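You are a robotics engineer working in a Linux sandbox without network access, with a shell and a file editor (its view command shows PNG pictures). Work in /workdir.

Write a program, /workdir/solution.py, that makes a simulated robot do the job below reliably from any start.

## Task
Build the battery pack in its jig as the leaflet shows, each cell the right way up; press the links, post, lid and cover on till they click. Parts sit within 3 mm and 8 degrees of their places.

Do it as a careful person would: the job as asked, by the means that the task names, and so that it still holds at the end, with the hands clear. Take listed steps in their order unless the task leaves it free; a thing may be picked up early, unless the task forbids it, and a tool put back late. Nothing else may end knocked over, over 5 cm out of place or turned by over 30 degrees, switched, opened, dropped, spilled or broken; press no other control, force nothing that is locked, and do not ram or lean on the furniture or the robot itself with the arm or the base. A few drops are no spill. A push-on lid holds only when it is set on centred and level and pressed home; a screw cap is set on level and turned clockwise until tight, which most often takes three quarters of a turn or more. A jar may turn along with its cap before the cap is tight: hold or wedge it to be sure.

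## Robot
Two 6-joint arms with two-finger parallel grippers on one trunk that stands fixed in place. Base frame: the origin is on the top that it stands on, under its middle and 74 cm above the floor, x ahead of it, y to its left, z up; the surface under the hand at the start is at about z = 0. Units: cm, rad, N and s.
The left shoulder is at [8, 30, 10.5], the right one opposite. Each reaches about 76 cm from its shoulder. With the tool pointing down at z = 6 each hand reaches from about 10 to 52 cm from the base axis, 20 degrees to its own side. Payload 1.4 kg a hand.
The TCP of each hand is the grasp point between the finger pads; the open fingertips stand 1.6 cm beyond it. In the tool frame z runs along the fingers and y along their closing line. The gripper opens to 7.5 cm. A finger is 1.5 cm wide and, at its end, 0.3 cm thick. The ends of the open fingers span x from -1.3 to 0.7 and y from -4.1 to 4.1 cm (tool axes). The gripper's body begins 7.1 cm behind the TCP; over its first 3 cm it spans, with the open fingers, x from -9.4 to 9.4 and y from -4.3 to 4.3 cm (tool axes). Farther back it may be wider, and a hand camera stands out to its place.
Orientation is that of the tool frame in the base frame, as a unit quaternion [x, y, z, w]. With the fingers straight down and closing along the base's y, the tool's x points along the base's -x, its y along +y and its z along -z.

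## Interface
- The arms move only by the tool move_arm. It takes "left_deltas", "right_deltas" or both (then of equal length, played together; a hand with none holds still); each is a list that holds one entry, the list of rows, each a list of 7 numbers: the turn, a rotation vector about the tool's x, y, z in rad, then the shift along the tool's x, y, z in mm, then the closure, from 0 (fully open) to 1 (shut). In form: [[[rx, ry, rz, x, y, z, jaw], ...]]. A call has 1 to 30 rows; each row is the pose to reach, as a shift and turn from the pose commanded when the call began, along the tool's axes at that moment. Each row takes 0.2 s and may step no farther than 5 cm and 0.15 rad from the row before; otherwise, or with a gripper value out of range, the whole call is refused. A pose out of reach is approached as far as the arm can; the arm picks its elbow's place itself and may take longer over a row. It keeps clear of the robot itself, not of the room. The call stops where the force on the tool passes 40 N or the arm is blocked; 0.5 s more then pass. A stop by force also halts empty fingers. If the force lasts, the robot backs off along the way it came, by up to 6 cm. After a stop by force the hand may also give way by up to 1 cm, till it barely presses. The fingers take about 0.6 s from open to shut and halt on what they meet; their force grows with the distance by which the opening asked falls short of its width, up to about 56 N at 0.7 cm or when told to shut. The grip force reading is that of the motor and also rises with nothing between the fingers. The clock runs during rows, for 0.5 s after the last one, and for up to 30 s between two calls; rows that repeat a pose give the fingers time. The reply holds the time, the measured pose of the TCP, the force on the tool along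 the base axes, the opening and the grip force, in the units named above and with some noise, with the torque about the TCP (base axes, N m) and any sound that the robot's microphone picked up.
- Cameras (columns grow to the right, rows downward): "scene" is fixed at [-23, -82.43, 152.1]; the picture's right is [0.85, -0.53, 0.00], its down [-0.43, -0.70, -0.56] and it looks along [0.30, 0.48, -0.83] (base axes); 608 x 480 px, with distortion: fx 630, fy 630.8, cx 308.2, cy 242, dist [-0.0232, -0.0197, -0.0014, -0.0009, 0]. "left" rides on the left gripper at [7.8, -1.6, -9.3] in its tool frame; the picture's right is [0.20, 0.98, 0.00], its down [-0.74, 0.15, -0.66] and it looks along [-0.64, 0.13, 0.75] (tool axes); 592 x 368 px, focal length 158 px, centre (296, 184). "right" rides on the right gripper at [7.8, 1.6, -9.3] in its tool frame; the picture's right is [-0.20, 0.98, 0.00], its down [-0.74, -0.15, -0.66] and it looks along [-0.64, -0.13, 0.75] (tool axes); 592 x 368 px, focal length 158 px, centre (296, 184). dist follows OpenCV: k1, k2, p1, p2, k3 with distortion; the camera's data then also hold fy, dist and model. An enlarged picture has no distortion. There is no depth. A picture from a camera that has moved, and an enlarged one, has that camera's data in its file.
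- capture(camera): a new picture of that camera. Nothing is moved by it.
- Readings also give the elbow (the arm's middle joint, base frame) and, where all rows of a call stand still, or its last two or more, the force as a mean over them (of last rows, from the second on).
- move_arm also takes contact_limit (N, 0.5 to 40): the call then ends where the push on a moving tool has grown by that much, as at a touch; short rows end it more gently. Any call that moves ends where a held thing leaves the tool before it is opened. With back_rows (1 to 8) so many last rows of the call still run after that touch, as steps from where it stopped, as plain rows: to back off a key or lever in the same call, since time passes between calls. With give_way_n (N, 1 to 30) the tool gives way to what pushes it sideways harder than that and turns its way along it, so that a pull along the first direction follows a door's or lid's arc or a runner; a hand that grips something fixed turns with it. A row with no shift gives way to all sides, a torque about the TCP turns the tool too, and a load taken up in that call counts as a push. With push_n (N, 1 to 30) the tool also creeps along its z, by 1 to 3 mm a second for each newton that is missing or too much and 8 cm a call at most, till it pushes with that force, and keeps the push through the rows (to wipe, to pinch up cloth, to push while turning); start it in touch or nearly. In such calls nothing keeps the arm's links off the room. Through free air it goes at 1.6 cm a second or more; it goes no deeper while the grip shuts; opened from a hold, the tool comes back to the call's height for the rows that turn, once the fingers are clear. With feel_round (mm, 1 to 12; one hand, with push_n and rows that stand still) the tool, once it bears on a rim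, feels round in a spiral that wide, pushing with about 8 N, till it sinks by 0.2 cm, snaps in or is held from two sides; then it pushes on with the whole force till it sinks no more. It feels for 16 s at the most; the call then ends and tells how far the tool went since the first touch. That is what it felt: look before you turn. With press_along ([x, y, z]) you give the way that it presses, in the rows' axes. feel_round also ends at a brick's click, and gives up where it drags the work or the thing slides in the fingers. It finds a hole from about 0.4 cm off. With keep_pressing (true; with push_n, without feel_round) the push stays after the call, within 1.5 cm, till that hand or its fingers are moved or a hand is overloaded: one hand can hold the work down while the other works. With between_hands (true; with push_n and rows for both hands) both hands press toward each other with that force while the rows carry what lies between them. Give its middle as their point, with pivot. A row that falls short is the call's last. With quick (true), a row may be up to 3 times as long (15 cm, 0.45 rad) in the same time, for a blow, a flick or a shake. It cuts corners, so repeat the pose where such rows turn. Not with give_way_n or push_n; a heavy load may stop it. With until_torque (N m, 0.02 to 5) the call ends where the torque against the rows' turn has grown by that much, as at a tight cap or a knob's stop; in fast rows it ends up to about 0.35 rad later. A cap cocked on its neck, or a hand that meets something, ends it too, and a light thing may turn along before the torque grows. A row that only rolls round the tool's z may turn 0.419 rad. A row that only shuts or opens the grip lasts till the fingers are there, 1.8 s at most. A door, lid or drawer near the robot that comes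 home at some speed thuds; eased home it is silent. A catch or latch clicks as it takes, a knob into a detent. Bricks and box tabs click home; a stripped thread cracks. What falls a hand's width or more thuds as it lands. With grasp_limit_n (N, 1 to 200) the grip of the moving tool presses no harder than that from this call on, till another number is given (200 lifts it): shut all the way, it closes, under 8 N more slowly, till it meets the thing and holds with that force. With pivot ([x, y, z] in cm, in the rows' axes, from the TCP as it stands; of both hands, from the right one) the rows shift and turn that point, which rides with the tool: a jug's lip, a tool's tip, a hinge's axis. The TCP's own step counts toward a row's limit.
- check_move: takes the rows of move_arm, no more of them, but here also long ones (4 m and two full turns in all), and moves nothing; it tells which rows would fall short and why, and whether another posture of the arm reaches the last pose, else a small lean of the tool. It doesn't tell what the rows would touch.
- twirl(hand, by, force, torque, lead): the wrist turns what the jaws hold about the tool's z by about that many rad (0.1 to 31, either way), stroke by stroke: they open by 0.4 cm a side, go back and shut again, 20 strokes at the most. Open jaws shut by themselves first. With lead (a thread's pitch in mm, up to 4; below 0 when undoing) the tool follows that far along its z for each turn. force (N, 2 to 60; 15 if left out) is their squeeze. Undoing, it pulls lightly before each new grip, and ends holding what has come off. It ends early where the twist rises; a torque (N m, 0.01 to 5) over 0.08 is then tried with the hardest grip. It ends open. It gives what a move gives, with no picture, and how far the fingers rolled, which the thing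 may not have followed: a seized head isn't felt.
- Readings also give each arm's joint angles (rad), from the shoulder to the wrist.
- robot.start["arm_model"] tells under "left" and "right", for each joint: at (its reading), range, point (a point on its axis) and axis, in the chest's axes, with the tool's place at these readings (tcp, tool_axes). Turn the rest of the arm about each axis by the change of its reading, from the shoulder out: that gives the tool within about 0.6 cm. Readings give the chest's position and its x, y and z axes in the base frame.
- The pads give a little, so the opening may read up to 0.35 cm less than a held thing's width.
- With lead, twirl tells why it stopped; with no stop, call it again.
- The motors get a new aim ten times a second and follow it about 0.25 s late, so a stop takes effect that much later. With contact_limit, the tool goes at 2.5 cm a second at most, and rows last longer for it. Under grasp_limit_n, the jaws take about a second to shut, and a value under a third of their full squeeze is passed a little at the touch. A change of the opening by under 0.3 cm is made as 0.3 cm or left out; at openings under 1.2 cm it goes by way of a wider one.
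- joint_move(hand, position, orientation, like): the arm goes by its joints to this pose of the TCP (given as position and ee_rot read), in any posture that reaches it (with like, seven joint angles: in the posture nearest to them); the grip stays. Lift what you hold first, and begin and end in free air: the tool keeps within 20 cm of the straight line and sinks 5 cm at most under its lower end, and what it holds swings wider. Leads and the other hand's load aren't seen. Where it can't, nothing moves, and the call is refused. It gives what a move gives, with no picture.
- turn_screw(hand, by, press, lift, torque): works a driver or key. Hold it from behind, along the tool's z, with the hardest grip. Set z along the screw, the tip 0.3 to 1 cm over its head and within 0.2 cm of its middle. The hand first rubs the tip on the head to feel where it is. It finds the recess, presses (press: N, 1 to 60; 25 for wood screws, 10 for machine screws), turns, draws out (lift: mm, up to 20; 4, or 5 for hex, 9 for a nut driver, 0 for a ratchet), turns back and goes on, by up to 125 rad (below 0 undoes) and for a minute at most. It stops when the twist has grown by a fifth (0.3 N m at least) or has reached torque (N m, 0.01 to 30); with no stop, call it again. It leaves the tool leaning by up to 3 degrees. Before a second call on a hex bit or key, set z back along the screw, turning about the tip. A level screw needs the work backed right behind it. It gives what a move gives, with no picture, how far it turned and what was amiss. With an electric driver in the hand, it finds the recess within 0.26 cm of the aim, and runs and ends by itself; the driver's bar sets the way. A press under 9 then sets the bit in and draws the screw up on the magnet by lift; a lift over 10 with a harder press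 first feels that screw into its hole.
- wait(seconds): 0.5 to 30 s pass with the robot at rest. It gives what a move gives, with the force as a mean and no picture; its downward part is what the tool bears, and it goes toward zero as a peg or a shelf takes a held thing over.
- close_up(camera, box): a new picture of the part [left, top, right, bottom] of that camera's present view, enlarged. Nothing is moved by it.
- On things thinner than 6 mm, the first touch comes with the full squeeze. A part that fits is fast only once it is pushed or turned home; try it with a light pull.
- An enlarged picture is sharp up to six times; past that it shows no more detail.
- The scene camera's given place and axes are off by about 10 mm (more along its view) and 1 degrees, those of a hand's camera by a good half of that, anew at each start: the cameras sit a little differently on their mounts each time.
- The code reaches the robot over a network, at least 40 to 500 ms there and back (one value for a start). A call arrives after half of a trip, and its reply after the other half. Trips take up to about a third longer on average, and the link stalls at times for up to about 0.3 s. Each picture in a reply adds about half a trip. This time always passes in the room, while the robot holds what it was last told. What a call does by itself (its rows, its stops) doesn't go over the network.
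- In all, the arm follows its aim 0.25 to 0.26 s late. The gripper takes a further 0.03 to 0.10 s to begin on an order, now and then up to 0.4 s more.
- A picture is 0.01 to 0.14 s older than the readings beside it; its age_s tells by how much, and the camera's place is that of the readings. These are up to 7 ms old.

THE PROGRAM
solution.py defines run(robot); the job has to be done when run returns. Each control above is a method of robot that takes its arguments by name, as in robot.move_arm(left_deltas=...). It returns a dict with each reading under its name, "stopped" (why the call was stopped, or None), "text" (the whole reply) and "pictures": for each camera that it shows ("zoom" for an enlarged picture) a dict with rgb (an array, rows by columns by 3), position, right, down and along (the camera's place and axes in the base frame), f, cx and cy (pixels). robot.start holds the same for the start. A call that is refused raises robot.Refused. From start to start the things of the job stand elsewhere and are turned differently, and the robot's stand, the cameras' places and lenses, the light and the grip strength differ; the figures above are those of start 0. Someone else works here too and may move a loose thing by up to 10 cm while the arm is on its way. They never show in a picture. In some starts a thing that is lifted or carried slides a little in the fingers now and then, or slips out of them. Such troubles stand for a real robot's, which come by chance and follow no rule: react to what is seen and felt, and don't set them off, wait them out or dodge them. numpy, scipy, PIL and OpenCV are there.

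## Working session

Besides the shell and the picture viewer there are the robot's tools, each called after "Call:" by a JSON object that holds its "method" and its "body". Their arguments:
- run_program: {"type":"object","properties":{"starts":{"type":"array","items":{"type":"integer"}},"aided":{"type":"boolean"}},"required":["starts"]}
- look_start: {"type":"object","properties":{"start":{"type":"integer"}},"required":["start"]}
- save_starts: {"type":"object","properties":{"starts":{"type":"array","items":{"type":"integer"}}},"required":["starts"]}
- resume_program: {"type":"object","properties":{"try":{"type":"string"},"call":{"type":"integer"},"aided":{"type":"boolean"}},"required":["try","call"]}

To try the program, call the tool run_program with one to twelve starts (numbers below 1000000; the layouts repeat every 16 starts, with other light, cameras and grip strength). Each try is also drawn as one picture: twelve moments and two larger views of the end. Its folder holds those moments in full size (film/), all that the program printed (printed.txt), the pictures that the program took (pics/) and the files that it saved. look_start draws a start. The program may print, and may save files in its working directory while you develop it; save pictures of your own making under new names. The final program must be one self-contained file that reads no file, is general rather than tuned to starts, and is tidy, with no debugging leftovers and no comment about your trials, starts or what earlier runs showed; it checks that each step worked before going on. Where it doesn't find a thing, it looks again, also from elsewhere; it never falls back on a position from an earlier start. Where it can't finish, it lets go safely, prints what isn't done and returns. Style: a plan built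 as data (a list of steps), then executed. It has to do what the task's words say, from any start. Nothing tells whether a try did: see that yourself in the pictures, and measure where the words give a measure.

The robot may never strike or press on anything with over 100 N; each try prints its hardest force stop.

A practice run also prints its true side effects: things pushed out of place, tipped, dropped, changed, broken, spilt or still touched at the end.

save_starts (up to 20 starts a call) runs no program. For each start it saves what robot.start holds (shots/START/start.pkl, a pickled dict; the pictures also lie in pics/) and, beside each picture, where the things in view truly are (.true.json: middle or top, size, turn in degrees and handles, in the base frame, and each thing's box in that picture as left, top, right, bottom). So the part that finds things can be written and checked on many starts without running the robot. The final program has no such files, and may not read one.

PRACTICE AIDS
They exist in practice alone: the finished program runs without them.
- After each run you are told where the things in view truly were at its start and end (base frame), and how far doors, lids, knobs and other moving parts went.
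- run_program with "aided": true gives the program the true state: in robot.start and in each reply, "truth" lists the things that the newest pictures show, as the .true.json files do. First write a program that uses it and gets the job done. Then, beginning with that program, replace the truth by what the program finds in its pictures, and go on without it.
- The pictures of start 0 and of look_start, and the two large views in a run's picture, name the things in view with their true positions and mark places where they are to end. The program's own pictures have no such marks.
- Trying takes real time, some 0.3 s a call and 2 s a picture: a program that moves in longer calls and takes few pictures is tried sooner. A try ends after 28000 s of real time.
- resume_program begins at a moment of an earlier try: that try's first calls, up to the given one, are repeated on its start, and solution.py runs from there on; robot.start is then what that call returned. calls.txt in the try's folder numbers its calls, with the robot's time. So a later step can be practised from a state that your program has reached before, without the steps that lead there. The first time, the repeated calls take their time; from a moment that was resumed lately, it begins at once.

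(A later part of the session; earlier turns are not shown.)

Call:
{"method": "run_program", "body": {"starts": [64,65,67,68,71,72,73,74,75,77,78,66], "aided": true}}

```text
start 64: the program ran to its end; ended at 1085 s after 676 calls; force stops 0; side effects: none; picture: runs/033_start64/film.png
truly, at the start (base frame, cm): pack base middle [14.8, 12.1, 2.7], turned 91.0 degrees; green cell middle [14.8, 28.5, 2.2], turned -84.0 degrees; green cell middle [26.4, 26.6, 2.5], turned -81.0 degrees; green cell middle [19.0, 31.4, 2.2], turned 161.0 degrees; green cell middle [27.1, 22.4, 2.5], turned -81.0 degrees; green cell middle [38.9, 6.1, 2.2], turned 60.0 degrees; green cell middle [30.5, 35.7, 2.5], turned -81.0 degrees; green cell middle [31.8, 27.4, 2.5], turned -81.0 degrees; green cell middle [31.1, 31.6, 2.5], turned -81.0 degrees; green cell middle [32.4, 23.3, 2.5], turned -81.0 degrees; green cell middle [33.1, 19.1, 2.5], turned -81.0 degrees; heat sensor middle [45.2, -10.9, 2.4], turned -81.0 degrees; cell link middle [24.5, -25.7, 0.5], turned 130.0 degrees; cell link middle [13.3, -9.1, 0.5], turned -148.0 degrees; cell link middle [15.1, -1.8, 0.5], turned 29.0 degrees; cell link middle [47.0, -29.9, 0.5], turned -103.0 degrees
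truly, at the end (base frame, cm): pack base middle [28.1, 2.0, 3.1], turned -81.0 degrees; green cell middle [27.7, -3.9, 2.9], turned -36.0 degrees; green cell middle [27.3, -1.3, 2.9], turned 102.0 degrees; cell link middle [27.5, -2.6, 5.5], turned 99.0 degrees; terminal post middle [27.3, 6.9, 7.3], turned -80.0 degrees; pack lid middle [28.1, 1.6, 4.6], turned -81.0 degrees; contact cover middle [27.3, 6.9, 8.8], turned -81.0 degrees; hammer case middle [21.0, 52.6, 4.1], turned -81.0 degrees; vane rotor middle [32.4, 70.1, 4.4], turned -81.0 degrees; new rotor middle [37.0, -77.0, 6.3], turned -81.0 degrees

start 65: the program ran to its end; ended at 1237 s after 722 calls; force stops 0; side effects: none; picture: runs/033_start65/film.png
truly, at the start (base frame, cm): pack base middle [38.0, 5.0, 2.7], turned -95.0 degrees; green cell middle [26.4, 26.6, 2.5], turned -81.0 degrees; green cell middle [14.3, 26.4, 2.2], turned 175.0 degrees; green cell middle [27.1, 22.4, 2.5], turned -81.0 degrees; green cell middle [27.7, 18.3, 2.5], turned -81.0 degrees; green cell middle [30.5, 35.7, 2.5], turned -81.0 degrees; green cell middle [31.8, 27.4, 2.5], turned -81.0 degrees; green cell middle [31.2, 31.6, 2.5], turned -84.0 degrees; green cell middle [32.4, 23.3, 2.5], turned -81.0 degrees; green cell middle [33.1, 19.1, 2.5], turned -81.0 degrees; heat sensor middle [45.2, -10.9, 2.4], turned -81.0 degrees; cell link middle [16.5, -5.1, 0.5], turned 133.0 degrees; cell link middle [20.1, -18.3, 0.5], turned 36.0 degrees; cell link middle [23.8, -25.2, 0.5], turned 114.0 degrees; cell link middle [45.6, 0.7, 0.5], turned -116.0 degrees; terminal post middle [7.0, -15.8, 1.0], turned 11.0 degrees
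truly, at the end (base frame, cm): pack base middle [28.0, 2.0, 3.1], turned -81.0 degrees; terminal post middle [27.3, 6.9, 7.3], turned -81.0 degrees; pack lid middle [28.1, 1.6, 4.6], turned -81.0 degrees; contact cover middle [27.3, 6.9, 8.8], turned 99.0 degrees; hammer case middle [21.0, 52.6, 4.1], turned -81.0 degrees; hammer pin middle [34.8, 55.0, 1.7], turned -81.0 degrees; motor sleeve middle [16.6, 61.5, 4.1], turned -81.0 degrees; hammer pin middle [34.2, 58.7, 1.7], turned -81.0 degrees; drive anvil middle [33.3, 64.1, 4.3], turned 9.0 degrees; vane rotor middle [32.4, 70.1, 4.4], turned -81.0 degrees; hammer cage middle [15.1, 70.9, 2.2], turned -81.0 degrees
terminal post: the fingers met something on their way to the post
terminal post: the fingers met something on their way to the post

start 67: the program ran to its end; ended at 1177 s after 656 calls; force stops 0; side effects: none; picture: runs/033_start67/film.png
truly, at the start (base frame, cm): pack base middle [38.9, 12.5, 2.7], turned -7.0 degrees; green cell middle [30.3, 41.6, 2.2], turned 3.0 degrees; green cell middle [26.4, 26.6, 2.5], turned -81.0 degrees; green cell middle [14.1, 24.3, 2.2], turned 128.0 degrees; green cell middle [27.1, 22.4, 2.5], turned -81.0 degrees; green cell middle [27.7, 18.3, 2.5], turned -81.0 degrees; green cell middle [30.5, 35.7, 2.5], turned -81.0 degrees; green cell middle [31.8, 27.4, 2.5], turned -81.0 degrees; green cell middle [31.1, 31.6, 2.5], turned -81.0 degrees; green cell middle [43.4, 24.0, 2.2], turned -164.0 degrees; green cell middle [33.1, 19.1, 2.5], turned -81.0 degrees; heat sensor middle [45.2, -10.9, 2.4], turned -81.0 degrees; cell link middle [33.1, -18.4, 0.5], turned -21.0 degrees; cell link middle [15.4, -20.6, 0.5], turned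 -172.0 degrees; cell link middle [22.1, -11.9, 0.5], turned 173.0 degrees; cell link middle [54.2, -26.6, 0.5], turned 98.0 degrees
truly, at the end (base frame, cm): pack base middle [28.0, 1.9, 3.1], turned -81.0 degrees; pack lid middle [28.1, 1.6, 4.6], turned -81.0 degrees; contact cover middle [27.3, 6.9, 8.8], turned -81.0 degrees; hammer case middle [21.0, 52.6, 4.1], turned -81.0 degrees; motor sleeve middle [16.6, 61.5, 4.1], turned -81.0 degrees; cam spring middle [24.2, 67.7, 0.9], turned -81.0 degrees

start 68: the program ran to its end; ended at 1231 s after 730 calls; force stops 0; side effects: none; picture: runs/033_start68/film.png
truly, at the start (base frame, cm): pack base middle [42.7, -3.8, 2.7], turned -99.0 degrees; green cell middle [11.1, 12.7, 2.2], turned 26.0 degrees; green cell middle [26.4, 16.6, 2.5], turned -81.0 degrees; green cell middle [10.1, 19.3, 2.2], turned 153.0 degrees; green cell middle [27.1, 12.4, 2.5], turned -81.0 degrees; green cell middle [27.7, 8.3, 2.5], turned -81.0 degrees; green cell middle [30.5, 25.7, 2.5], turned -81.0 degrees; green cell middle [31.8, 17.4, 2.5], turned -81.0 degrees; green cell middle [31.1, 21.6, 2.5], turned -81.0 degrees; green cell middle [32.4, 13.3, 2.5], turned -81.0 degrees; green cell middle [33.1, 9.1, 2.5], turned -81.0 degrees; heat sensor middle [45.2, -20.9, 2.4], turned -81.0 degrees; cell link middle [10.0, -11.7, 0.5], turned 116.0 degrees; cell link middle [32.8, -42.9, 0.5], turned -78.0 degrees; cell link middle [38.3, -28.4, 0.5], turned 70.0 degrees; cell link middle [16.2, -22.1, 0.5], turned -153.0 degrees
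truly, at the end (base frame, cm): pack base middle [28.0, -8.1, 3.1], turned -81.0 degrees; terminal post middle [27.2, -3.1, 7.3], turned -81.0 degrees; pack lid middle [28.1, -8.4, 4.6], turned -81.0 degrees; contact cover middle [27.2, -3.1, 8.8], turned 99.0 degrees; hammer case middle [21.0, 42.6, 4.1], turned -81.0 degrees; motor sleeve middle [16.6, 51.5, 4.1], turned -81.0 degrees; hammer pin middle [34.8, 45.0, 1.7], turned -81.0 degrees
plus-up cell 5: the arm fell short
plus-up cell 5: the fingers met something on their way to the cell
plus-up cell 5: the fingers met something on their way to the cell
plus-up cell 5: the arm fell short
plus-up cell 5: the arm fell short
plus-up cell 5: the fingers missed the cell
minus-up cell 5: stopped in row 5 (left hand): the held thing left the tool; the commanded pose is now the measured one

start 71: the program ran to its end; ended at 1084 s after 643 calls; force stops 0; side effects: none; picture: runs/033_start71/film.png
truly, at the start (base frame, cm): pack base middle [41.9, 8.7, 2.7], turned -55.0 degrees; green cell middle [13.4, 30.1, 2.2], turned 162.0 degrees; green cell middle [26.4, 26.6, 2.5], turned -81.0 degrees; green cell middle [6.7, 17.6, 2.2], turned 137.0 degrees; green cell middle [27.1, 22.4, 2.5], turned -81.0 degrees; green cell middle [26.0, 10.9, 2.6], turned 150.0 degrees; green cell middle [30.5, 35.7, 2.5], turned -81.0 degrees; green cell middle [31.8, 27.4, 2.5], turned -81.0 degrees; green cell middle [31.1, 31.6, 2.5], turned -81.0 degrees; green cell middle [40.8, 22.1, 2.2], turned 37.0 degrees; green cell middle [33.1, 19.1, 2.5], turned -81.0 degrees; heat sensor middle [45.2, -10.9, 2.4], turned -81.0 degrees; cell link middle [33.3, -24.6, 0.5], turned 18.0 degrees; cell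 link middle [12.3, -13.8, 0.5], turned 178.0 degrees; cell link middle [10.7, -1.7, 0.5], turned -101.0 degrees; terminal post middle [21.3, -32.2, 1.0], turned 121.0 degrees
truly, at the end (base frame, cm): pack base middle [28.0, 2.0, 3.1], turned -81.0 degrees; cell link middle [27.5, -2.6, 5.5], turned 98.0 degrees; terminal post middle [27.3, 6.9, 7.3], turned -81.0 degrees; pack lid middle [28.1, 1.6, 4.6], turned -81.0 degrees; contact cover middle [27.3, 6.9, 8.8], turned -81.0 degrees; hammer case middle [21.0, 52.6, 4.1], turned -81.0 degrees; motor sleeve middle [16.6, 61.5, 4.1], turned -81.0 degrees; drive anvil middle [33.3, 64.1, 4.3], turned 9.0 degrees; cam spring middle [24.2, 67.7, 0.9], turned -81.0 degrees; new rotor middle [37.0, -77.0, 6.3], turned -81.0 degrees

start 72: the program ran to its end; ended at 996 s after 674 calls; force stops 0; side effects: none; picture: runs/033_start72/film.png
truly, at the start (base frame, cm): pack base middle [45.5, -27.3, 2.7], turned -54.0 degrees; green cell middle [17.1, -13.8, 2.2], turned 19.0 degrees; green cell middle [31.4, -8.4, 2.5], turned -81.0 degrees; green cell middle [30.8, -4.3, 2.5], turned -81.0 degrees; green cell middle [32.1, -12.6, 2.5], turned -81.0 degrees; green cell middle [18.3, -19.4, 2.2], turned -125.0 degrees; green cell middle [35.5, 0.7, 2.5], turned -81.0 degrees; green cell middle [36.8, -7.6, 2.5], turned -81.0 degrees; green cell middle [36.1, -3.4, 2.5], turned -81.0 degrees; green cell middle [46.0, -14.8, 2.2], turned 132.0 degrees; green cell middle [38.1, -15.9, 2.5], turned -81.0 degrees; heat sensor middle [50.2, -45.9, 2.4], turned -81.0 degrees; cell link middle [51.4, -41.1, 0.5], turned 148.0 degrees; cell link middle [47.6, -73.1, 0.5], turned -154.0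 degrees; cell link middle [43.0, -53.8, 0.5], turned 104.0 degrees; cell link middle [33.1, -49.9, 0.5], turned -103.0 degrees
truly, at the end (base frame, cm): pack base middle [33.0, -33.1, 3.1], turned -81.0 degrees; green cell middle [33.5, -27.9, 2.9], turned -62.0 degrees; green cell middle [30.9, -28.3, 2.9], turned -122.0 degrees; cell link middle [34.2, -31.9, 5.5], turned -81.0 degrees; terminal post middle [32.2, -28.1, 7.3], turned -81.0 degrees; pack lid middle [33.1, -33.5, 4.6], turned -81.0 degrees; contact cover middle [32.2, -28.1, 8.8], turned 99.0 degrees; vane rotor middle [37.4, 35.1, 4.4], turned -81.0 degrees; motor sleeve middle [21.6, 26.5, 4.1], turned -81.0 degrees; drive anvil middle [38.3, 29.1, 4.3], turned 9.0 degrees; hammer case middle [26.0, 17.6, 4.1], turned -81.0 degrees; hammer pin middle [39.2, 23.7, 1.7], turned -81.0 degrees; hammer pin middle [39.8, 20.0, 1.7], turned -81.0 degrees; leaflet middle [57.2, 53.4, 13.3], turned -81.0 degrees; leaflet middle [67.0, -28.1, 13.3], turned -81.0 degrees

start 73: the program ran to its end; ended at 1088 s after 755 calls; force stops 0; side effects: none; picture: runs/033_start73/film.png
truly, at the start (base frame, cm): pack base middle [47.2, -12.4, 2.7], turned -82.0 degrees; green cell middle [38.8, 6.9, 2.2], turned -177.0 degrees; green cell middle [31.4, -8.4, 2.5], turned -81.0 degrees; green cell middle [21.1, -15.4, 2.2], turned 93.0 degrees; green cell middle [32.1, -12.6, 2.5], turned -81.0 degrees; green cell middle [43.2, -27.4, 2.2], turned -148.0 degrees; green cell middle [35.5, 0.7, 2.5], turned -81.0 degrees; green cell middle [36.8, -7.6, 2.5], turned -81.0 degrees; green cell middle [36.1, -3.4, 2.5], turned -81.0 degrees; green cell middle [37.4, -11.7,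 2.5], turned -81.0 degrees; green cell middle [38.1, -15.9, 2.5], turned -81.0 degrees; heat sensor middle [50.2, -45.9, 2.4], turned -81.0 degrees; cell link middle [46.7, -34.3, 0.5], turned -29.0 degrees; cell link middle [24.8, -46.5, 0.5], turned 83.0 degrees; cell link middle [38.5, -70.9, 0.5], turned 15.0 degrees; cell link middle [43.3, -46.5, 0.5], turned -92.0 degrees
truly, at the end (base frame, cm): pack base middle [33.0, -33.1, 3.1], turned -81.0 degrees; green cell middle [31.3, -31.1, 2.9], turned -168.0 degrees; green cell middle [32.6, -39.0, 2.9], turned 40.0 degrees; green cell middle [32.2, -36.4, 2.9], turned 118.0 degrees; green cell middle [33.9, -30.6, 2.9], turned -58.0 degrees; green cell middle [31.0, -28.4, 2.9], turned -140.0 degrees; green cell middle [34.4, -33.3, 2.9], turned 18.0 degrees; cell link middle [35.0, -37.3, 5.5], turned -81.0 degrees; cell link middle [34.1, -32.0, 5.5], turned 100.0 degrees; cell link middle [31.6, -32.4, 5.5], turned 99.0 degrees; terminal post middle [32.2, -28.2, 7.3], turned -82.0 degrees; pack lid middle [33.1, -33.5, 4.6], turned -82.0 degrees; contact cover middle [32.2, -28.2, 8.8], turned -81.0 degrees; hammer case middle [26.0, 17.6, 4.1], turned -81.0 degrees; hammer pin middle [39.2, 23.7, 1.7], turned -81.0 degrees; hammer pin middle [39.8, 20.0, 1.7], turned -81.0 degrees
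plus-up cell 2: stopped in row 5 (right hand): the held thing left the tool; the commanded pose is now the measured one
plus-up cell 4: the fingers missed the cell
plus-up cell 4: the fingers met something on their way to the cell

start 74: the program ran to its end; ended at 887 s after 651 calls; force stops 0; side effects: none; picture: runs/033_start74/film.png
truly, at the start (base frame, cm): pack base middle [41.9, 9.4, 2.7], turned -91.0 degrees; green cell middle [25.1, 34.9, 2.5], turned -81.0 degrees; green cell middle [26.4, 26.6, 2.5], turned -81.0 degrees; green cell middle [25.8, 30.7, 2.5], turned -81.0 degrees; green cell middle [27.1, 22.4, 2.5], turned -81.0 degrees; green cell middle [27.7, 18.3, 2.5], turned -81.0 degrees; green cell middle [30.5, 35.7, 2.5], turned -81.0 degrees; green cell middle [42.6, 29.7, 2.2], turned 28.0 degrees; green cell middle [31.1, 31.6, 2.5], turned -81.0 degrees; green cell middle [38.7, 23.5, 2.2], turned -111.0 degrees; green cell middle [33.1, 19.1, 2.5], turned -81.0 degrees; heat sensor middle [45.2, -10.9, 2.4], turned -81.0 degrees; cell link middle [34.1, -13.5, 0.5], turned 123.0 degrees; cell link middle [23.4, -13.0, 0.5], turned -7.0 degrees; cell link middle [12.5, -4.1, 0.5], turned 0.0 degrees; cell link middle [21.0, -28.1, 0.5], turned -179.0 degrees
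truly, at the end (base frame, cm): pack base middle [28.0, 2.0, 3.1], turned -81.0 degrees; terminal post middle [27.2, 6.9, 7.3], turned -81.0 degrees; pack lid middle [28.1, 1.6, 4.6], turned -81.0 degrees; contact cover middle [27.2, 6.9, 8.8], turned 99.0 degrees; hammer case middle [21.0, 52.6, 4.1], turned -81.0 degrees; hammer pin middle [34.8, 55.0, 1.7], turned -81.0 degrees; hammer pin middle [34.2, 58.7, 1.7], turned -81.0 degrees; motor sleeve middle [16.6, 61.5, 4.1], turned -81.0 degrees; drive anvil middle [33.3, 64.1, 4.3], turned 9.0 degrees; cam spring middle [24.2, 67.7, 0.9], turned -81.0 degrees

start 75: the program ran to its end; ended at 1051 s after 652 calls; force stops 0; side effects: none; picture: runs/033_start75/film.png
truly, at the start (base frame, cm): pack base middle [41.2, 8.2, 2.7], turned -74.0 degrees; green cell middle [17.0, 31.4, 2.2], turned -108.0 degrees; green cell middle [26.4, 26.6, 2.5], turned -81.0 degrees; green cell middle [14.7, 19.7, 2.2], turned 176.0 degrees; green cell middle [27.1, 22.4, 2.5], turned -81.0 degrees; green cell middle [20.8, 1.0, 2.2], turned 15.0 degrees; green cell middle [30.5, 35.7, 2.5], turned -81.0 degrees; green cell middle [44.0, 19.8, 2.2], turned 59.0 degrees; green cell middle [31.1, 31.6, 2.5], turned -81.0 degrees; green cell middle [43.5, 25.2, 2.2], turned 127.0 degrees; green cell middle [33.1, 19.1, 2.5], turned -81.0 degrees; heat sensor middle [45.2, -10.9, 2.4], turned -81.0 degrees; cell link middle [41.1, -17.9, 0.5], turned -24.0 degrees; cell link middle [37.9, -22.9, 0.5], turned 8.0 degrees; cell link middle [22.0, -33.3, 0.5], turned -177.0 degrees; terminal post middle [10.5, -14.3, 1.0], turned 61.0 degrees
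truly, at the end (base frame, cm): green cell middle [30.2, -3.5, 2.9], turned 116.0 degrees; terminal post middle [27.2, 6.9, 7.3], turned -80.0 degrees; pack lid middle [28.1, 1.6, 4.6], turned -81.0 degrees; contact cover middle [27.2, 6.9, 8.8], turned 99.0 degrees; hammer case middle [21.0, 52.6, 4.1], turned -81.0 degrees; drive anvil middle [33.3, 64.1, 4.3], turned 9.0 degrees; cam spring middle [24.2, 67.7, 0.9], turned -81.0 degrees; vane rotor middle [32.4, 70.1, 4.4], turned -81.0 degrees; hammer cage middle [15.1, 70.9, 2.2], turned -81.0 degrees; new rotor middle [37.0, -77.0, 6.3], turned -81.0 degrees
plus-up cell 3: stopped in row 5 (left hand): the held thing left the tool; the commanded pose is now the measured one

start 77: the program ran to its end; ended at 1206 s after 690 calls; force stops 0; side effects: none; picture: runs/033_start77/film.png
truly, at the start (base frame, cm): pack base middle [44.0, -22.7, 2.7], turned 2.0 degrees; green cell middle [17.7, 4.5, 2.2], turned 34.0 degrees; green cell middle [31.4, -8.4, 2.5], turned -81.0 degrees; green cell middle [30.8, -4.3, 2.5], turned -81.0 degrees; green cell middle [32.1, -12.6, 2.5], turned -81.0 degrees; green cell middle [32.7, -16.7, 2.5], turned -81.0 degrees; green cell middle [35.5, 0.7, 2.5], turned -81.0 degrees; green cell middle [44.0, -11.1, 2.2], turned 102.0 degrees; green cell middle [36.1, -3.4, 2.5], turned -81.0 degrees; green cell middle [37.4, -11.7, 2.5], turned -81.0 degrees; green cell middle [38.1, -15.9, 2.5], turned -81.0 degrees; heat sensor middle [50.2, -45.9, 2.4], turned -81.0 degrees; cell link middle [40.5, -56.8, 0.5], turned 20.0 degrees; cell link middle [32.1, -58.2, 0.5], turned 46.0 degrees; cell link middle [48.8, -61.9, 0.5], turned -57.0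 degrees; cell link middle [42.3, -66.6, 0.5], turned 95.0 degrees
truly, at the end (base frame, cm): pack base middle [33.0, -33.1, 3.1], turned -81.0 degrees; terminal post middle [32.3, -28.1, 7.3], turned -82.0 degrees; pack lid middle [33.1, -33.4, 4.6], turned -82.0 degrees; contact cover middle [32.3, -28.1, 8.8], turned -81.0 degrees; hammer cage middle [20.1, 35.9, 2.2], turned -81.0 degrees; cam spring middle [29.2, 32.7, 0.9], turned -81.0 degrees; vane rotor middle [37.4, 35.1, 4.4], turned -81.0 degrees; motor sleeve middle [21.6, 26.5, 4.1], turned -81.0 degrees; drive anvil middle [38.3, 29.1, 4.3], turned 9.0 degrees; bronze end plate middle [23.4, 59.7, 0.6], turned -81.0 degrees; hammer case middle [26.0, 17.6, 4.1], turned -81.0 degrees; hammer pin middle [39.2, 23.7, 1.7], turned -81.0 degrees; hammer pin middle [39.8, 20.0, 1.7], turned -81.0 degrees; alloy end plate middle [22.4, 69.1, 0.6], turned -81.0 degrees; leaflet middle [57.2, 53.4, 13.3], turned -81.0 degrees; leaflet middle [66.6, -29.3, 13.3], turned -81.0 degrees
plus-up cell 4: the fingers missed the cell
lid: the fingers met something on their way to the lid
lid: the lid does not go home

start 78: the program ran to its end; ended at 915 s after 616 calls; force stops 0; side effects: none; picture: runs/033_start78/film.png
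truly, at the start (base frame, cm): pack base middle [41.3, 5.1, 2.7], turned -95.0 degrees; green cell middle [15.1, 21.6, 2.2], turned -57.0 degrees; green cell middle [26.4, 21.6, 2.5], turned -81.0 degrees; green cell middle [25.8, 25.7, 2.5], turned -81.0 degrees; green cell middle [27.1, 17.4, 2.5], turned -81.0 degrees; green cell middle [27.7, 13.3, 2.5], turned -81.0 degrees; green cell middle [30.5, 30.7, 2.5], turned -81.0 degrees; green cell middle [31.8, 22.4, 2.5], turned -81.0 degrees; green cell middle [31.1, 26.6, 2.5], turned -81.0 degrees; green cell middle [40.9, 24.2, 2.2], turned -9.0 degrees; green cell middle [33.1, 14.1, 2.5], turned -81.0 degrees; heat sensor middle [45.2, -15.9, 2.4], turned -81.0 degrees; cell link middle [20.2, -42.9, 0.5], turned 164.0 degrees; cell link middle [38.0, -8.5, 0.5], turned 135.0 degrees; cell link middle [26.7, -23.5, 0.5], turned 86.0 degrees; cell link middle [39.1, -16.2, 0.5], turned 17.0 degrees
truly, at the end (base frame, cm): pack base middle [28.0, -3.0, 3.1], turned -81.0 degrees; green cell middle [30.2, -8.6, 2.9], turned 131.0 degrees; terminal post middle [27.3, 1.9, 7.3], turned -81.0 degrees; pack lid middle [28.1, -3.4, 4.6], turned -81.0 degrees; contact cover middle [27.3, 1.9, 8.8], turned -81.0 degrees; hammer case middle [21.0, 47.6, 4.1], turned -81.0 degrees; hammer pin middle [34.8, 50.0, 1.7], turned -81.0 degrees; motor sleeve middle [16.6, 56.5, 4.1], turned -81.0 degrees; drive anvil middle [33.3, 59.1, 4.3], turned 9.0 degrees; new rotor middle [37.0, -82.0, 6.3], turned -81.0 degrees

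start 66: the program ran to its end; ended at 992 s after 663 calls; force stops 0; side effects: none; picture: runs/033_start66/film.png
truly, at the start (base frame, cm): pack base middle [40.1, -3.2, 2.7], turned -109.0 degrees; green cell middle [16.1, 23.6, 2.2], turned -152.0 degrees; green cell middle [26.4, 16.6, 2.5], turned -81.0 degrees; green cell middle [25.8, 20.7, 2.5], turned -81.0 degrees; green cell middle [27.1, 12.4, 2.5], turned -81.0 degrees; green cell middle [27.7, 8.3, 2.5], turned -81.0 degrees; green cell middle [30.5, 25.7, 2.5], turned -81.0 degrees; green cell middle [40.2, 21.9, 2.2], turned -95.0 degrees; green cell middle [31.1, 21.6, 2.5], turned -81.0 degrees; green cell middle [37.9, 16.3, 2.2], turned 62.0 degrees; green cell middle [33.1, 9.1, 2.5], turned -81.0 degrees; heat sensor middle [45.2, -20.9, 2.4], turned -81.0 degrees; cell link middle [39.5, -29.9, 0.5], turned -97.0 degrees; cell link middle [47.7, -40.1, 0.5], turned 142.0 degrees; cell link middle [29.1, -33.0, 0.5], turned 7.0 degrees; terminal post middle [21.8, -23.4, 1.0], turned -90.0 degrees
truly, at the end (base frame, cm): pack base middle [28.0, -8.1, 3.1], turned -81.0 degrees; terminal post middle [27.3, -3.1, 7.3], turned -81.0 degrees; pack lid middle [28.1, -8.4, 4.6], turned -81.0 degrees; contact cover middle [27.3, -3.1, 8.8], turned -81.0 degrees; hammer case middle [21.0, 42.6, 4.1], turned -81.0 degrees
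link 3: the fingers missed the link
```

```bash
cd /workdir; ls dev; cat dev/after.py | head -40; tail -c 1500 runs/033_start64/truth.txt; for s in 64 65 67 68 71 72 73 74 75 77 78 66; do echo $s $(grep END runs/033_start$s/out.txt) stuck $(grep -c STUCK runs/033_start$s/out.txt) moves $(grep -c NEXT_MOVE runs/033_start$s/out.txt) none $(grep -c "NEXT_MOVE NONE" runs/033_start$s/out.txt) askew $(grep -c "askew OK" runs/033_start$s/out.txt); done
```

```text
after.py
common.py
f1.py
fitcell.py
fr1.py
fr2.py
hooks.py
ins.py
insp.py
mk.sh
mont.py
p1.py
plan1.py
plan2.py
rs.py
sub.py
x1.py
x2.py
x3.py
x4.py
"""after.py RUN PATTERN [k] : numbers of the first pictures taken after the k-th line matching PATTERN"""
import sys,re,glob,os
def after(run,pat,k=0):
    t=0;n=0
    for l in open(run+'/out.txt'):
        m=re.match(r'  P (.) t([\d.]+)',l)
        if m: t=float(m.group(2))
        if re.search(pat,l):
            if n==k: break
            n+=1
    calls=[l.split() for l in open(run+'/calls.txt')]
    i=min((j for j,c in enumerate(calls) if 'move_arm' in c),key=lambda j:abs(float(calls[j][1])-t))
    m=sum('move_arm' not in c for c in calls[:i+1])
    return sorted(glob.glob(run+'/pics/*.png'),key=lambda f:int(os.path.basename(f).split('_')[0]))[m+3:]
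if __name__=='__main__': print(' '.join(after(sys.argv[1],sys.argv[2],int(sys.argv[3]))[:int(sys.argv[4])]))
|green cell [30.3, -3.5, 2.9] y115.0 t180|cell link [26.6, 2.7, 5.5] y-81.0 t0|cell link [29.2, 3.1, 5.5] y-81.0 t0|cell link [27.5, -2.6, 5.5] y99.0 t0|cell link [30.0, -2.2, 5.5] y-81.0 t0|terminal post [27.3, 6.9, 7.3] y-80.0 t0
None right pack base [28.1, 2.0, 3.1] y-81.0 t0|green cell [27.7, -3.9, 2.9] y-36.0 t0|green cell [26.4, 4.0, 2.9] y154.0 t180|green cell [26.0, 6.8, 2.9] y125.0 t0|green cell [28.6, 7.1, 2.9] y-137.0 t180|green cell [29.8, -0.9, 2.9] y-39.0 t0|green cell [29.4, 1.8, 2.9] y109.0 t180|green cell [26.8, 1.4, 2.9] y-163.0 t0|green cell [27.3, -1.3, 2.9] y102.0 t180|green cell [29.0, 4.5, 2.9] y140.0 t0|green cell [30.3, -3.5, 2.9] y115.0 t180|cell link [26.6, 2.7, 5.5] y-81.0 t0|cell link [29.2, 3.1, 5.5] y-81.0 t0|cell link [27.5, -2.6, 5.5] y99.0 t0|cell link [30.0, -2.2, 5.5] y-81.0 t0|terminal post [27.3, 6.9, 7.3] y-80.0 t0
None right pack base [28.1, 2.0, 3.1] y-81.0 t0|green cell [27.7, -3.9, 2.9] y-36.0 t0|green cell [26.4, 4.0, 2.9] y154.0 t180|green cell [26.0, 6.8, 2.9] y125.0 t0|green cell [28.6, 7.1, 2.9] y-137.0 t180|green cell [29.8, -0.9, 2.9] y-39.0 t0|green cell [29.4, 1.8, 2.9] y109.0 t180|green cell [26.8, 1.4, 2.9] y-163.0 t0|green cell [27.3, -1.3, 2.9] y102.0 t180|green cell [29.0, 4.5, 2.9] y140.0 t0|green cell [30.3, -3.5, 2.9] y115.0 t180|cell link [26.6, 2.7, 5.5] y-81.0 t0|cell link [29.2, 3.1, 5.5] y-81.0 t0|cell link [27.5, -2.6, 5.5] y99.0 t0|cell link [30.0, -2.2, 5.5] y-81.0 t0|terminal post [27.3, 6.9, 7.3] y-80.0 t0
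64 END real 1673 cpu 157 stuck 3 moves 42 none 0 askew 6
65 END real 1848 cpu 186 stuck 0 moves 43 none 0 askew 0
67 END real 1715 cpu 145 stuck 3 moves 42 none 0 askew 0
68 END real 1773 cpu 180 stuck 0 moves 48 none 0 askew 11
71 END real 1618 cpu 151 stuck 1 moves 40 none 0 askew 0
72 END real 1596 cpu 165 stuck 3 moves 44 none 0 askew 2
73 END real 1733 cpu 193 stuck 1 moves 48 none 2 askew 4
74 END real 1425 cpu 131 stuck 1 moves 38 none 0 askew 0
75 END real 1656 cpu 183 stuck 2 moves 45 none 0 askew 0
77 END real 1803 cpu 155 stuck 0 moves 44 none 0 askew 0
78 END real 1405 cpu 115 stuck 1 moves 39 none 0 askew 4
66 END real 1575 cpu 158 stuck 0 moves 42 none 0 askew 0
```

View /workdir/runs/033_start68/film.png

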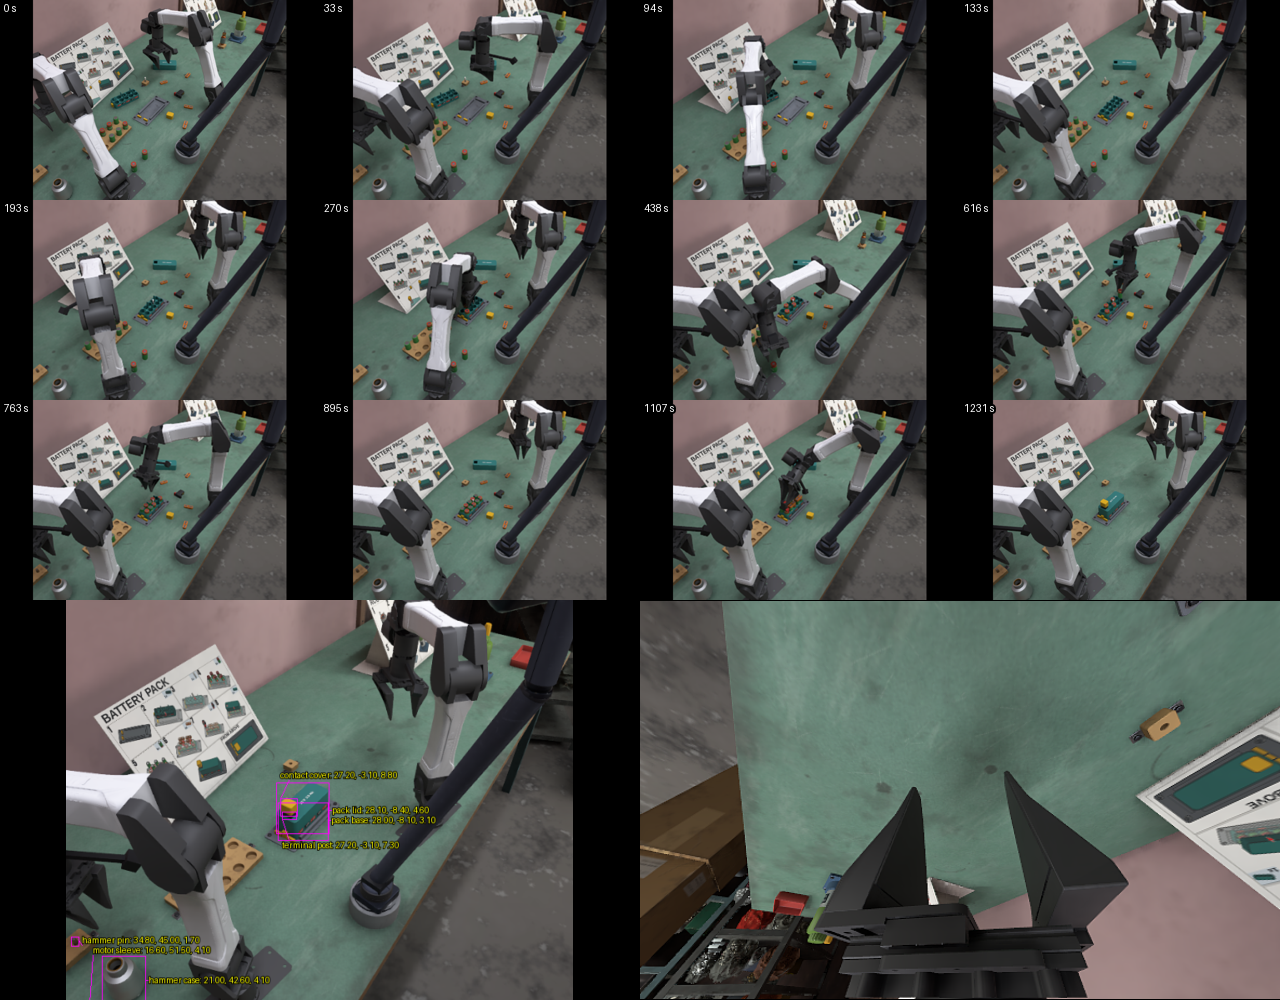

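```bash
cd /workdir && cat > dev/chk.py <<'E'
"""chk.py RUN... : last logged truth of all parts against their seats"""
import sys,re,math,numpy as np
HOLES=[((c-2)*2.7,r*1.3) for c in range(5) for r in (1,-1)]
PLUS=[h for n,h in enumerate(HOLES) if n%4 in (1,2)]
SEATS=[('green cell',h,2.9,0 if h in PLUS else 180) for h in HOLES]+[('cell link',f,5.5,0) for f in [(-1.35,1.3),(-1.35,-1.3),(4.05,1.3),(4.05,-1.3)]]+[('heat sensor',(1.35,0),3.7,0),('terminal post',(-5.4,0),7.3,0),('pack lid',(0,0),4.6,0),('contact cover',(-5.4,0),8.8,0)]
for run in sys.argv[1:]:
    rows=[[(m[0].strip(),np.array(eval(m[1])),m[2],m[3]) for m in re.findall(r'(?:^\S+ \S+ |\|)([^\[|]+)(\[[^\]]*\]) y(\S+) t([^|\s]+)',l)] for l in open(run+'/truth.txt')]
    base=[t for r in rows for t in r if t[0]=='pack base'][-1];a=math.radians(float(base[2]));R=np.array([[math.cos(a),-math.sin(a)],[math.sin(a),math.cos(a)]]);o=base[1][:2]+R@[0.375,0]
    bad=[];worst=0
    for name,h,z,tilt in SEATS:
        p=np.r_[o+R@h,z];c=[t for r in rows for t in r if t[0]==name and np.linalg.norm(t[1][:2]-p[:2])<1.0]
        if not c: bad.append(name+' unseen');continue
        t=c[-1];d=np.linalg.norm(t[1]-p);worst=max(worst,d)
        if d>.25 or abs(float(t[3])-tilt)>4: bad.append('%s d%.2f z%.1f t%s'%(name,d,t[1][2],t[3]))
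    print(run[-12:],'base',base[1],base[2],base[3],'worst %.2f'%worst,bad or 'ALL OK')
E
python3 dev/chk.py runs/033_*; for s in 64 72 78; do echo == $s; grep -n -B3 -A4 "askew OK" runs/033_start$s/out.txt | cut -c1-190 | head -50; done
```

```text
/033_start64 base [28.1  2.   3.1] -81.0 0 worst 0.12 ['pack lid unseen', 'contact cover unseen']
/033_start65 base [28.   2.   3.1] -81.0 0 worst 0.11 ['contact cover unseen']
/033_start66 base [28.  -8.1  3.1] -81.0 0 worst 0.12 ['pack lid unseen', 'contact cover unseen']
/033_start67 base [28.   1.9  3.1] -81.0 0 worst 0.12 ['pack lid unseen', 'contact cover unseen']
/033_start68 base [28.  -8.1  3.1] -81.0 0 worst 0.13 ['contact cover unseen']
/033_start71 base [28.   2.   3.1] -81.0 0 worst 0.13 ['contact cover unseen']
/033_start72 base [ 33.  -33.1   3.1] -81.0 0 worst 0.11 ['terminal post unseen', 'pack lid unseen', 'contact cover unseen']
/033_start73 base [ 33.  -33.1   3.1] -81.0 0 worst 0.11 ['terminal post unseen', 'pack lid unseen', 'contact cover unseen']
/033_start74 base [28.   2.   3.1] -81.0 0 worst 0.16 ['contact cover unseen']
/033_start75 base [28.   2.   3.1] -81.0 0 worst 0.12 ['contact cover unseen']
/033_start77 base [ 33.  -33.1   3.1] -81.0 0 worst 0.13 ['terminal post unseen', 'pack lid unseen', 'contact cover unseen']
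/033_start78 base [28.  -3.   3.1] -81.0 0 worst 0.13 ['terminal post unseen', 'pack lid unseen', 'contact cover unseen']
== 64
203-  M 106 l rack e0.80 p0.88 OK (27.92 26.33 0.07 y100.1 t0.1) step [ 0.03  0.15 -0.17 -1.34  0.73  0.33]
204-  M 107 l cell e0.95 p0.76 OK (13.65 27.65 -0.09 y22.1 t0.1) step [-0.08 -0.08 -0.02  0.92  1.64 -0.84]
205-  M 108 l cell e0.75 p0.59 OK (31.39 22.80 0.22 y-1.5 t0.2) step [-0.02  0.1   0.01  0.81 -0.54 -0.75]
206:  M 109 l cell e0.76 p0.60 askew OK (31.43 22.79 0.19 y-53.1 t0.2) step [-0.18  2.74  0.01 -2.31 -0.98  0.76]
207:  M 110 l cell e0.73 p0.60 askew OK (31.43 22.79 0.19 y-126.4 t0.2) step [-0.07  0.01 -0.   -0.03 -0.03 -0.02]
208-  M 111 l cell e0.61 p0.52 askew -- (30.96 22.76 0.33 y-136.0 t5.0) step [-3.    4.74 -0.02 -9.01  3.75 -4.9 ]
209:  M 112 l cell e0.75 p0.61 askew OK (31.41 22.79 0.20 y-172.5 t0.3) step [ 0.09  4.75 -0.02 -4.61  0.3  -0.86]
210-  M 113 l cell e0.15 p-0.02 askew -- (27.66 21.87 1.84 y-162.2 t54.4) step [ 0.62 -0.65  0.   -0.89 -0.35 -3.1 ]
211-  M 114 l cell e0.21 p-0.02 askew -- (27.50 21.88 1.59 y-161.5 t52.6) step [-1.2   1.82  0.   -1.14 -0.62 -2.65]
212-  M 115 l cell e0.78 p0.53 OK (30.67 26.96 0.24 y2.5 t0.2) step [ 0.06  0.07  0.    0.32 -0.18 -0.41]
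213:  M 116 l cell e0.78 p0.56 askew OK (30.69 26.96 0.22 y-38.2 t0.1) step [-0.06  3.2   0.   -2.15 -0.7   0.05]
214:  M 117 l cell e0.78 p0.52 askew OK (30.69 26.96 0.22 y177.6 t0.2) step [ 0.02 -0.05 -0.    0.    0.   -0.04]
215-  M 118 l cell e0.25 p0.10 askew -- (26.86 26.31 2.08 y9.9 t79.9) step [-5.47 -0.97 -0.02 -1.57 -2.15  4.68]
216-  M 119 l cell e0.29 p0.18 askew -- (26.81 26.45 1.99 y7.4 t81.0) step [-2.42 -1.14 -0.   -0.85 -1.53 -0.44]
217-  M 120 l cell e0.58 p0.37 askew -- (30.07 26.69 0.50 y-134.5 t5.8) step [ -1.37   5.39  -0.05 -14.64   5.46  -7.46]
218:  M 121 l cell e0.76 p0.53 askew OK (30.66 26.95 0.24 y-148.0 t0.3) step [-0.15  5.55 -0.02 -6.65  0.9  -1.97]
219-  M 122 l cell e0.86 p0.77 OK (17.81 30.66 -0.05 y16.3 t0.2) step [ 0.03 -0.18 -0.02  1.03  1.17 -0.38]
220-VIEW missing  cpu 7.9/64
221-  M 123 l cell e0.86 p0.78 OK (17.80 30.66 -0.04 y16.3 t0.1) step [ 0.03 -0.08 -0.01  0.09  0.1  -0.26]
222-  P l t254.6 n2 [17.8  30.55  7.58] off [ 0.15 -0.99 -1.07] w F [2. 0. 2.] g3.74 
== 72
232-  M 112 r cell e0.78 p0.56 OK (29.37 -3.17 0.21 y4.8 t0.4) step [-0.08  0.29  0.01  0.53  2.1  -0.91]
233-  M 113 r cell e0.24 p0.13 askew -- (25.67 -2.06 1.44 y158.2 t58.9) step [ 2.66  1.18  0.   -2.26 -0.54 -6.9 ]
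234-  M 114 r cell e0.25 p0.19 askew -- (25.67 -1.95 1.47 y161.3 t59.6) step [ 0.69 -0.69  0.01  0.43 -1.02 -0.17]
235:  M 115 r cell e0.81 p0.53 askew OK (29.28 -3.21 0.24 y64.5 t1.1) step [ 0.77  5.65 -0.06 -0.49 -5.63 -5.95]
236:  M 116 r cell e0.81 p0.58 askew OK (29.32 -3.18 0.21 y-159.0 t1.1) step [-0.01  0.04 -0.   -0.48 -0.09 -0.3 ]
237-  M 117 r cell e0.42 p0.34 askew -- (29.72 -4.22 1.84 y120.2 t88.9) step [-3.55 -1.16  0.02 -1.64 -1.15  3.16]
238-  M 118 r cell e0.53 p0.29 askew -- (29.61 -4.30 1.67 y119.7 t89.8) step [-0.5  -0.83  0.02 -1.71 -1.36 -0.18]
239-VIEW missing  cpu 3.1/63
240-  M 119 r cell e0.90 p0.78 OK (15.73 -12.85 0.06 y-0.8 t0.1) step [ 0.    0.02  0.   -0.09  0.07  0.55]
== 78
219-  M 110 l sensor stand e0.97 p0.59 OK (45.00 -16.27 0.01 y98.1 t0.1) step [-0.02  0.04  0.1   0.27 -0.85  0.23]
220-  M 111 l cell e0.88 p0.62 OK (28.00 13.35 0.26 y0.9 t0.2) step [-0.05  0.08  0.    0.17 -0.24 -0.33]
221-  M 112 l cell e0.80 p0.59 OK (32.20 22.41 0.27 y-8.3 t0.2) step [-0.15  0.05  0.    0.04 -0.24 -0.23]
222:  M 113 l cell e0.79 p0.54 askew OK (32.18 22.39 0.28 y-56.0 t0.5) step [-0.47  1.61  0.   -1.29  1.25 -1.88]
223:  M 114 l cell e0.80 p0.55 askew OK (32.19 22.40 0.28 y-138.5 t0.4) step [-0.08  0.04 -0.   -0.07 -0.05 -0.03]
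224:  M 115 l cell e0.79 p0.60 askew OK (32.19 22.40 0.27 y-157.1 t0.5) step [ 0.15 11.47 -0.    0.81  2.85  7.17]
225:  M 116 l cell e0.80 p0.58 askew OK (32.19 22.40 0.27 y-139.8 t0.4) step [-0.03  0.06 -0.    0.03 -0.03  0.06]
226-VIEW missing  cpu 3.6/51
227-  M 117 l cell e0.88 p0.62 OK (27.99 13.34 0.27 y0.9 t0.2) step [-0.03  0.07 -0.    0.1  -0.09 -0.17]
228-  P l t221.7 n2 [27.72 13.3   7.86] off [-0.75 -0.27 -1.05] w F [ 0. -1.  1.] g3.71 
229-  P l t223.7 n5 [27.75 13.39  4.91] off [-0.48  0.6  -0.57] w F [ 2. -2.  1.] g3.71 
```

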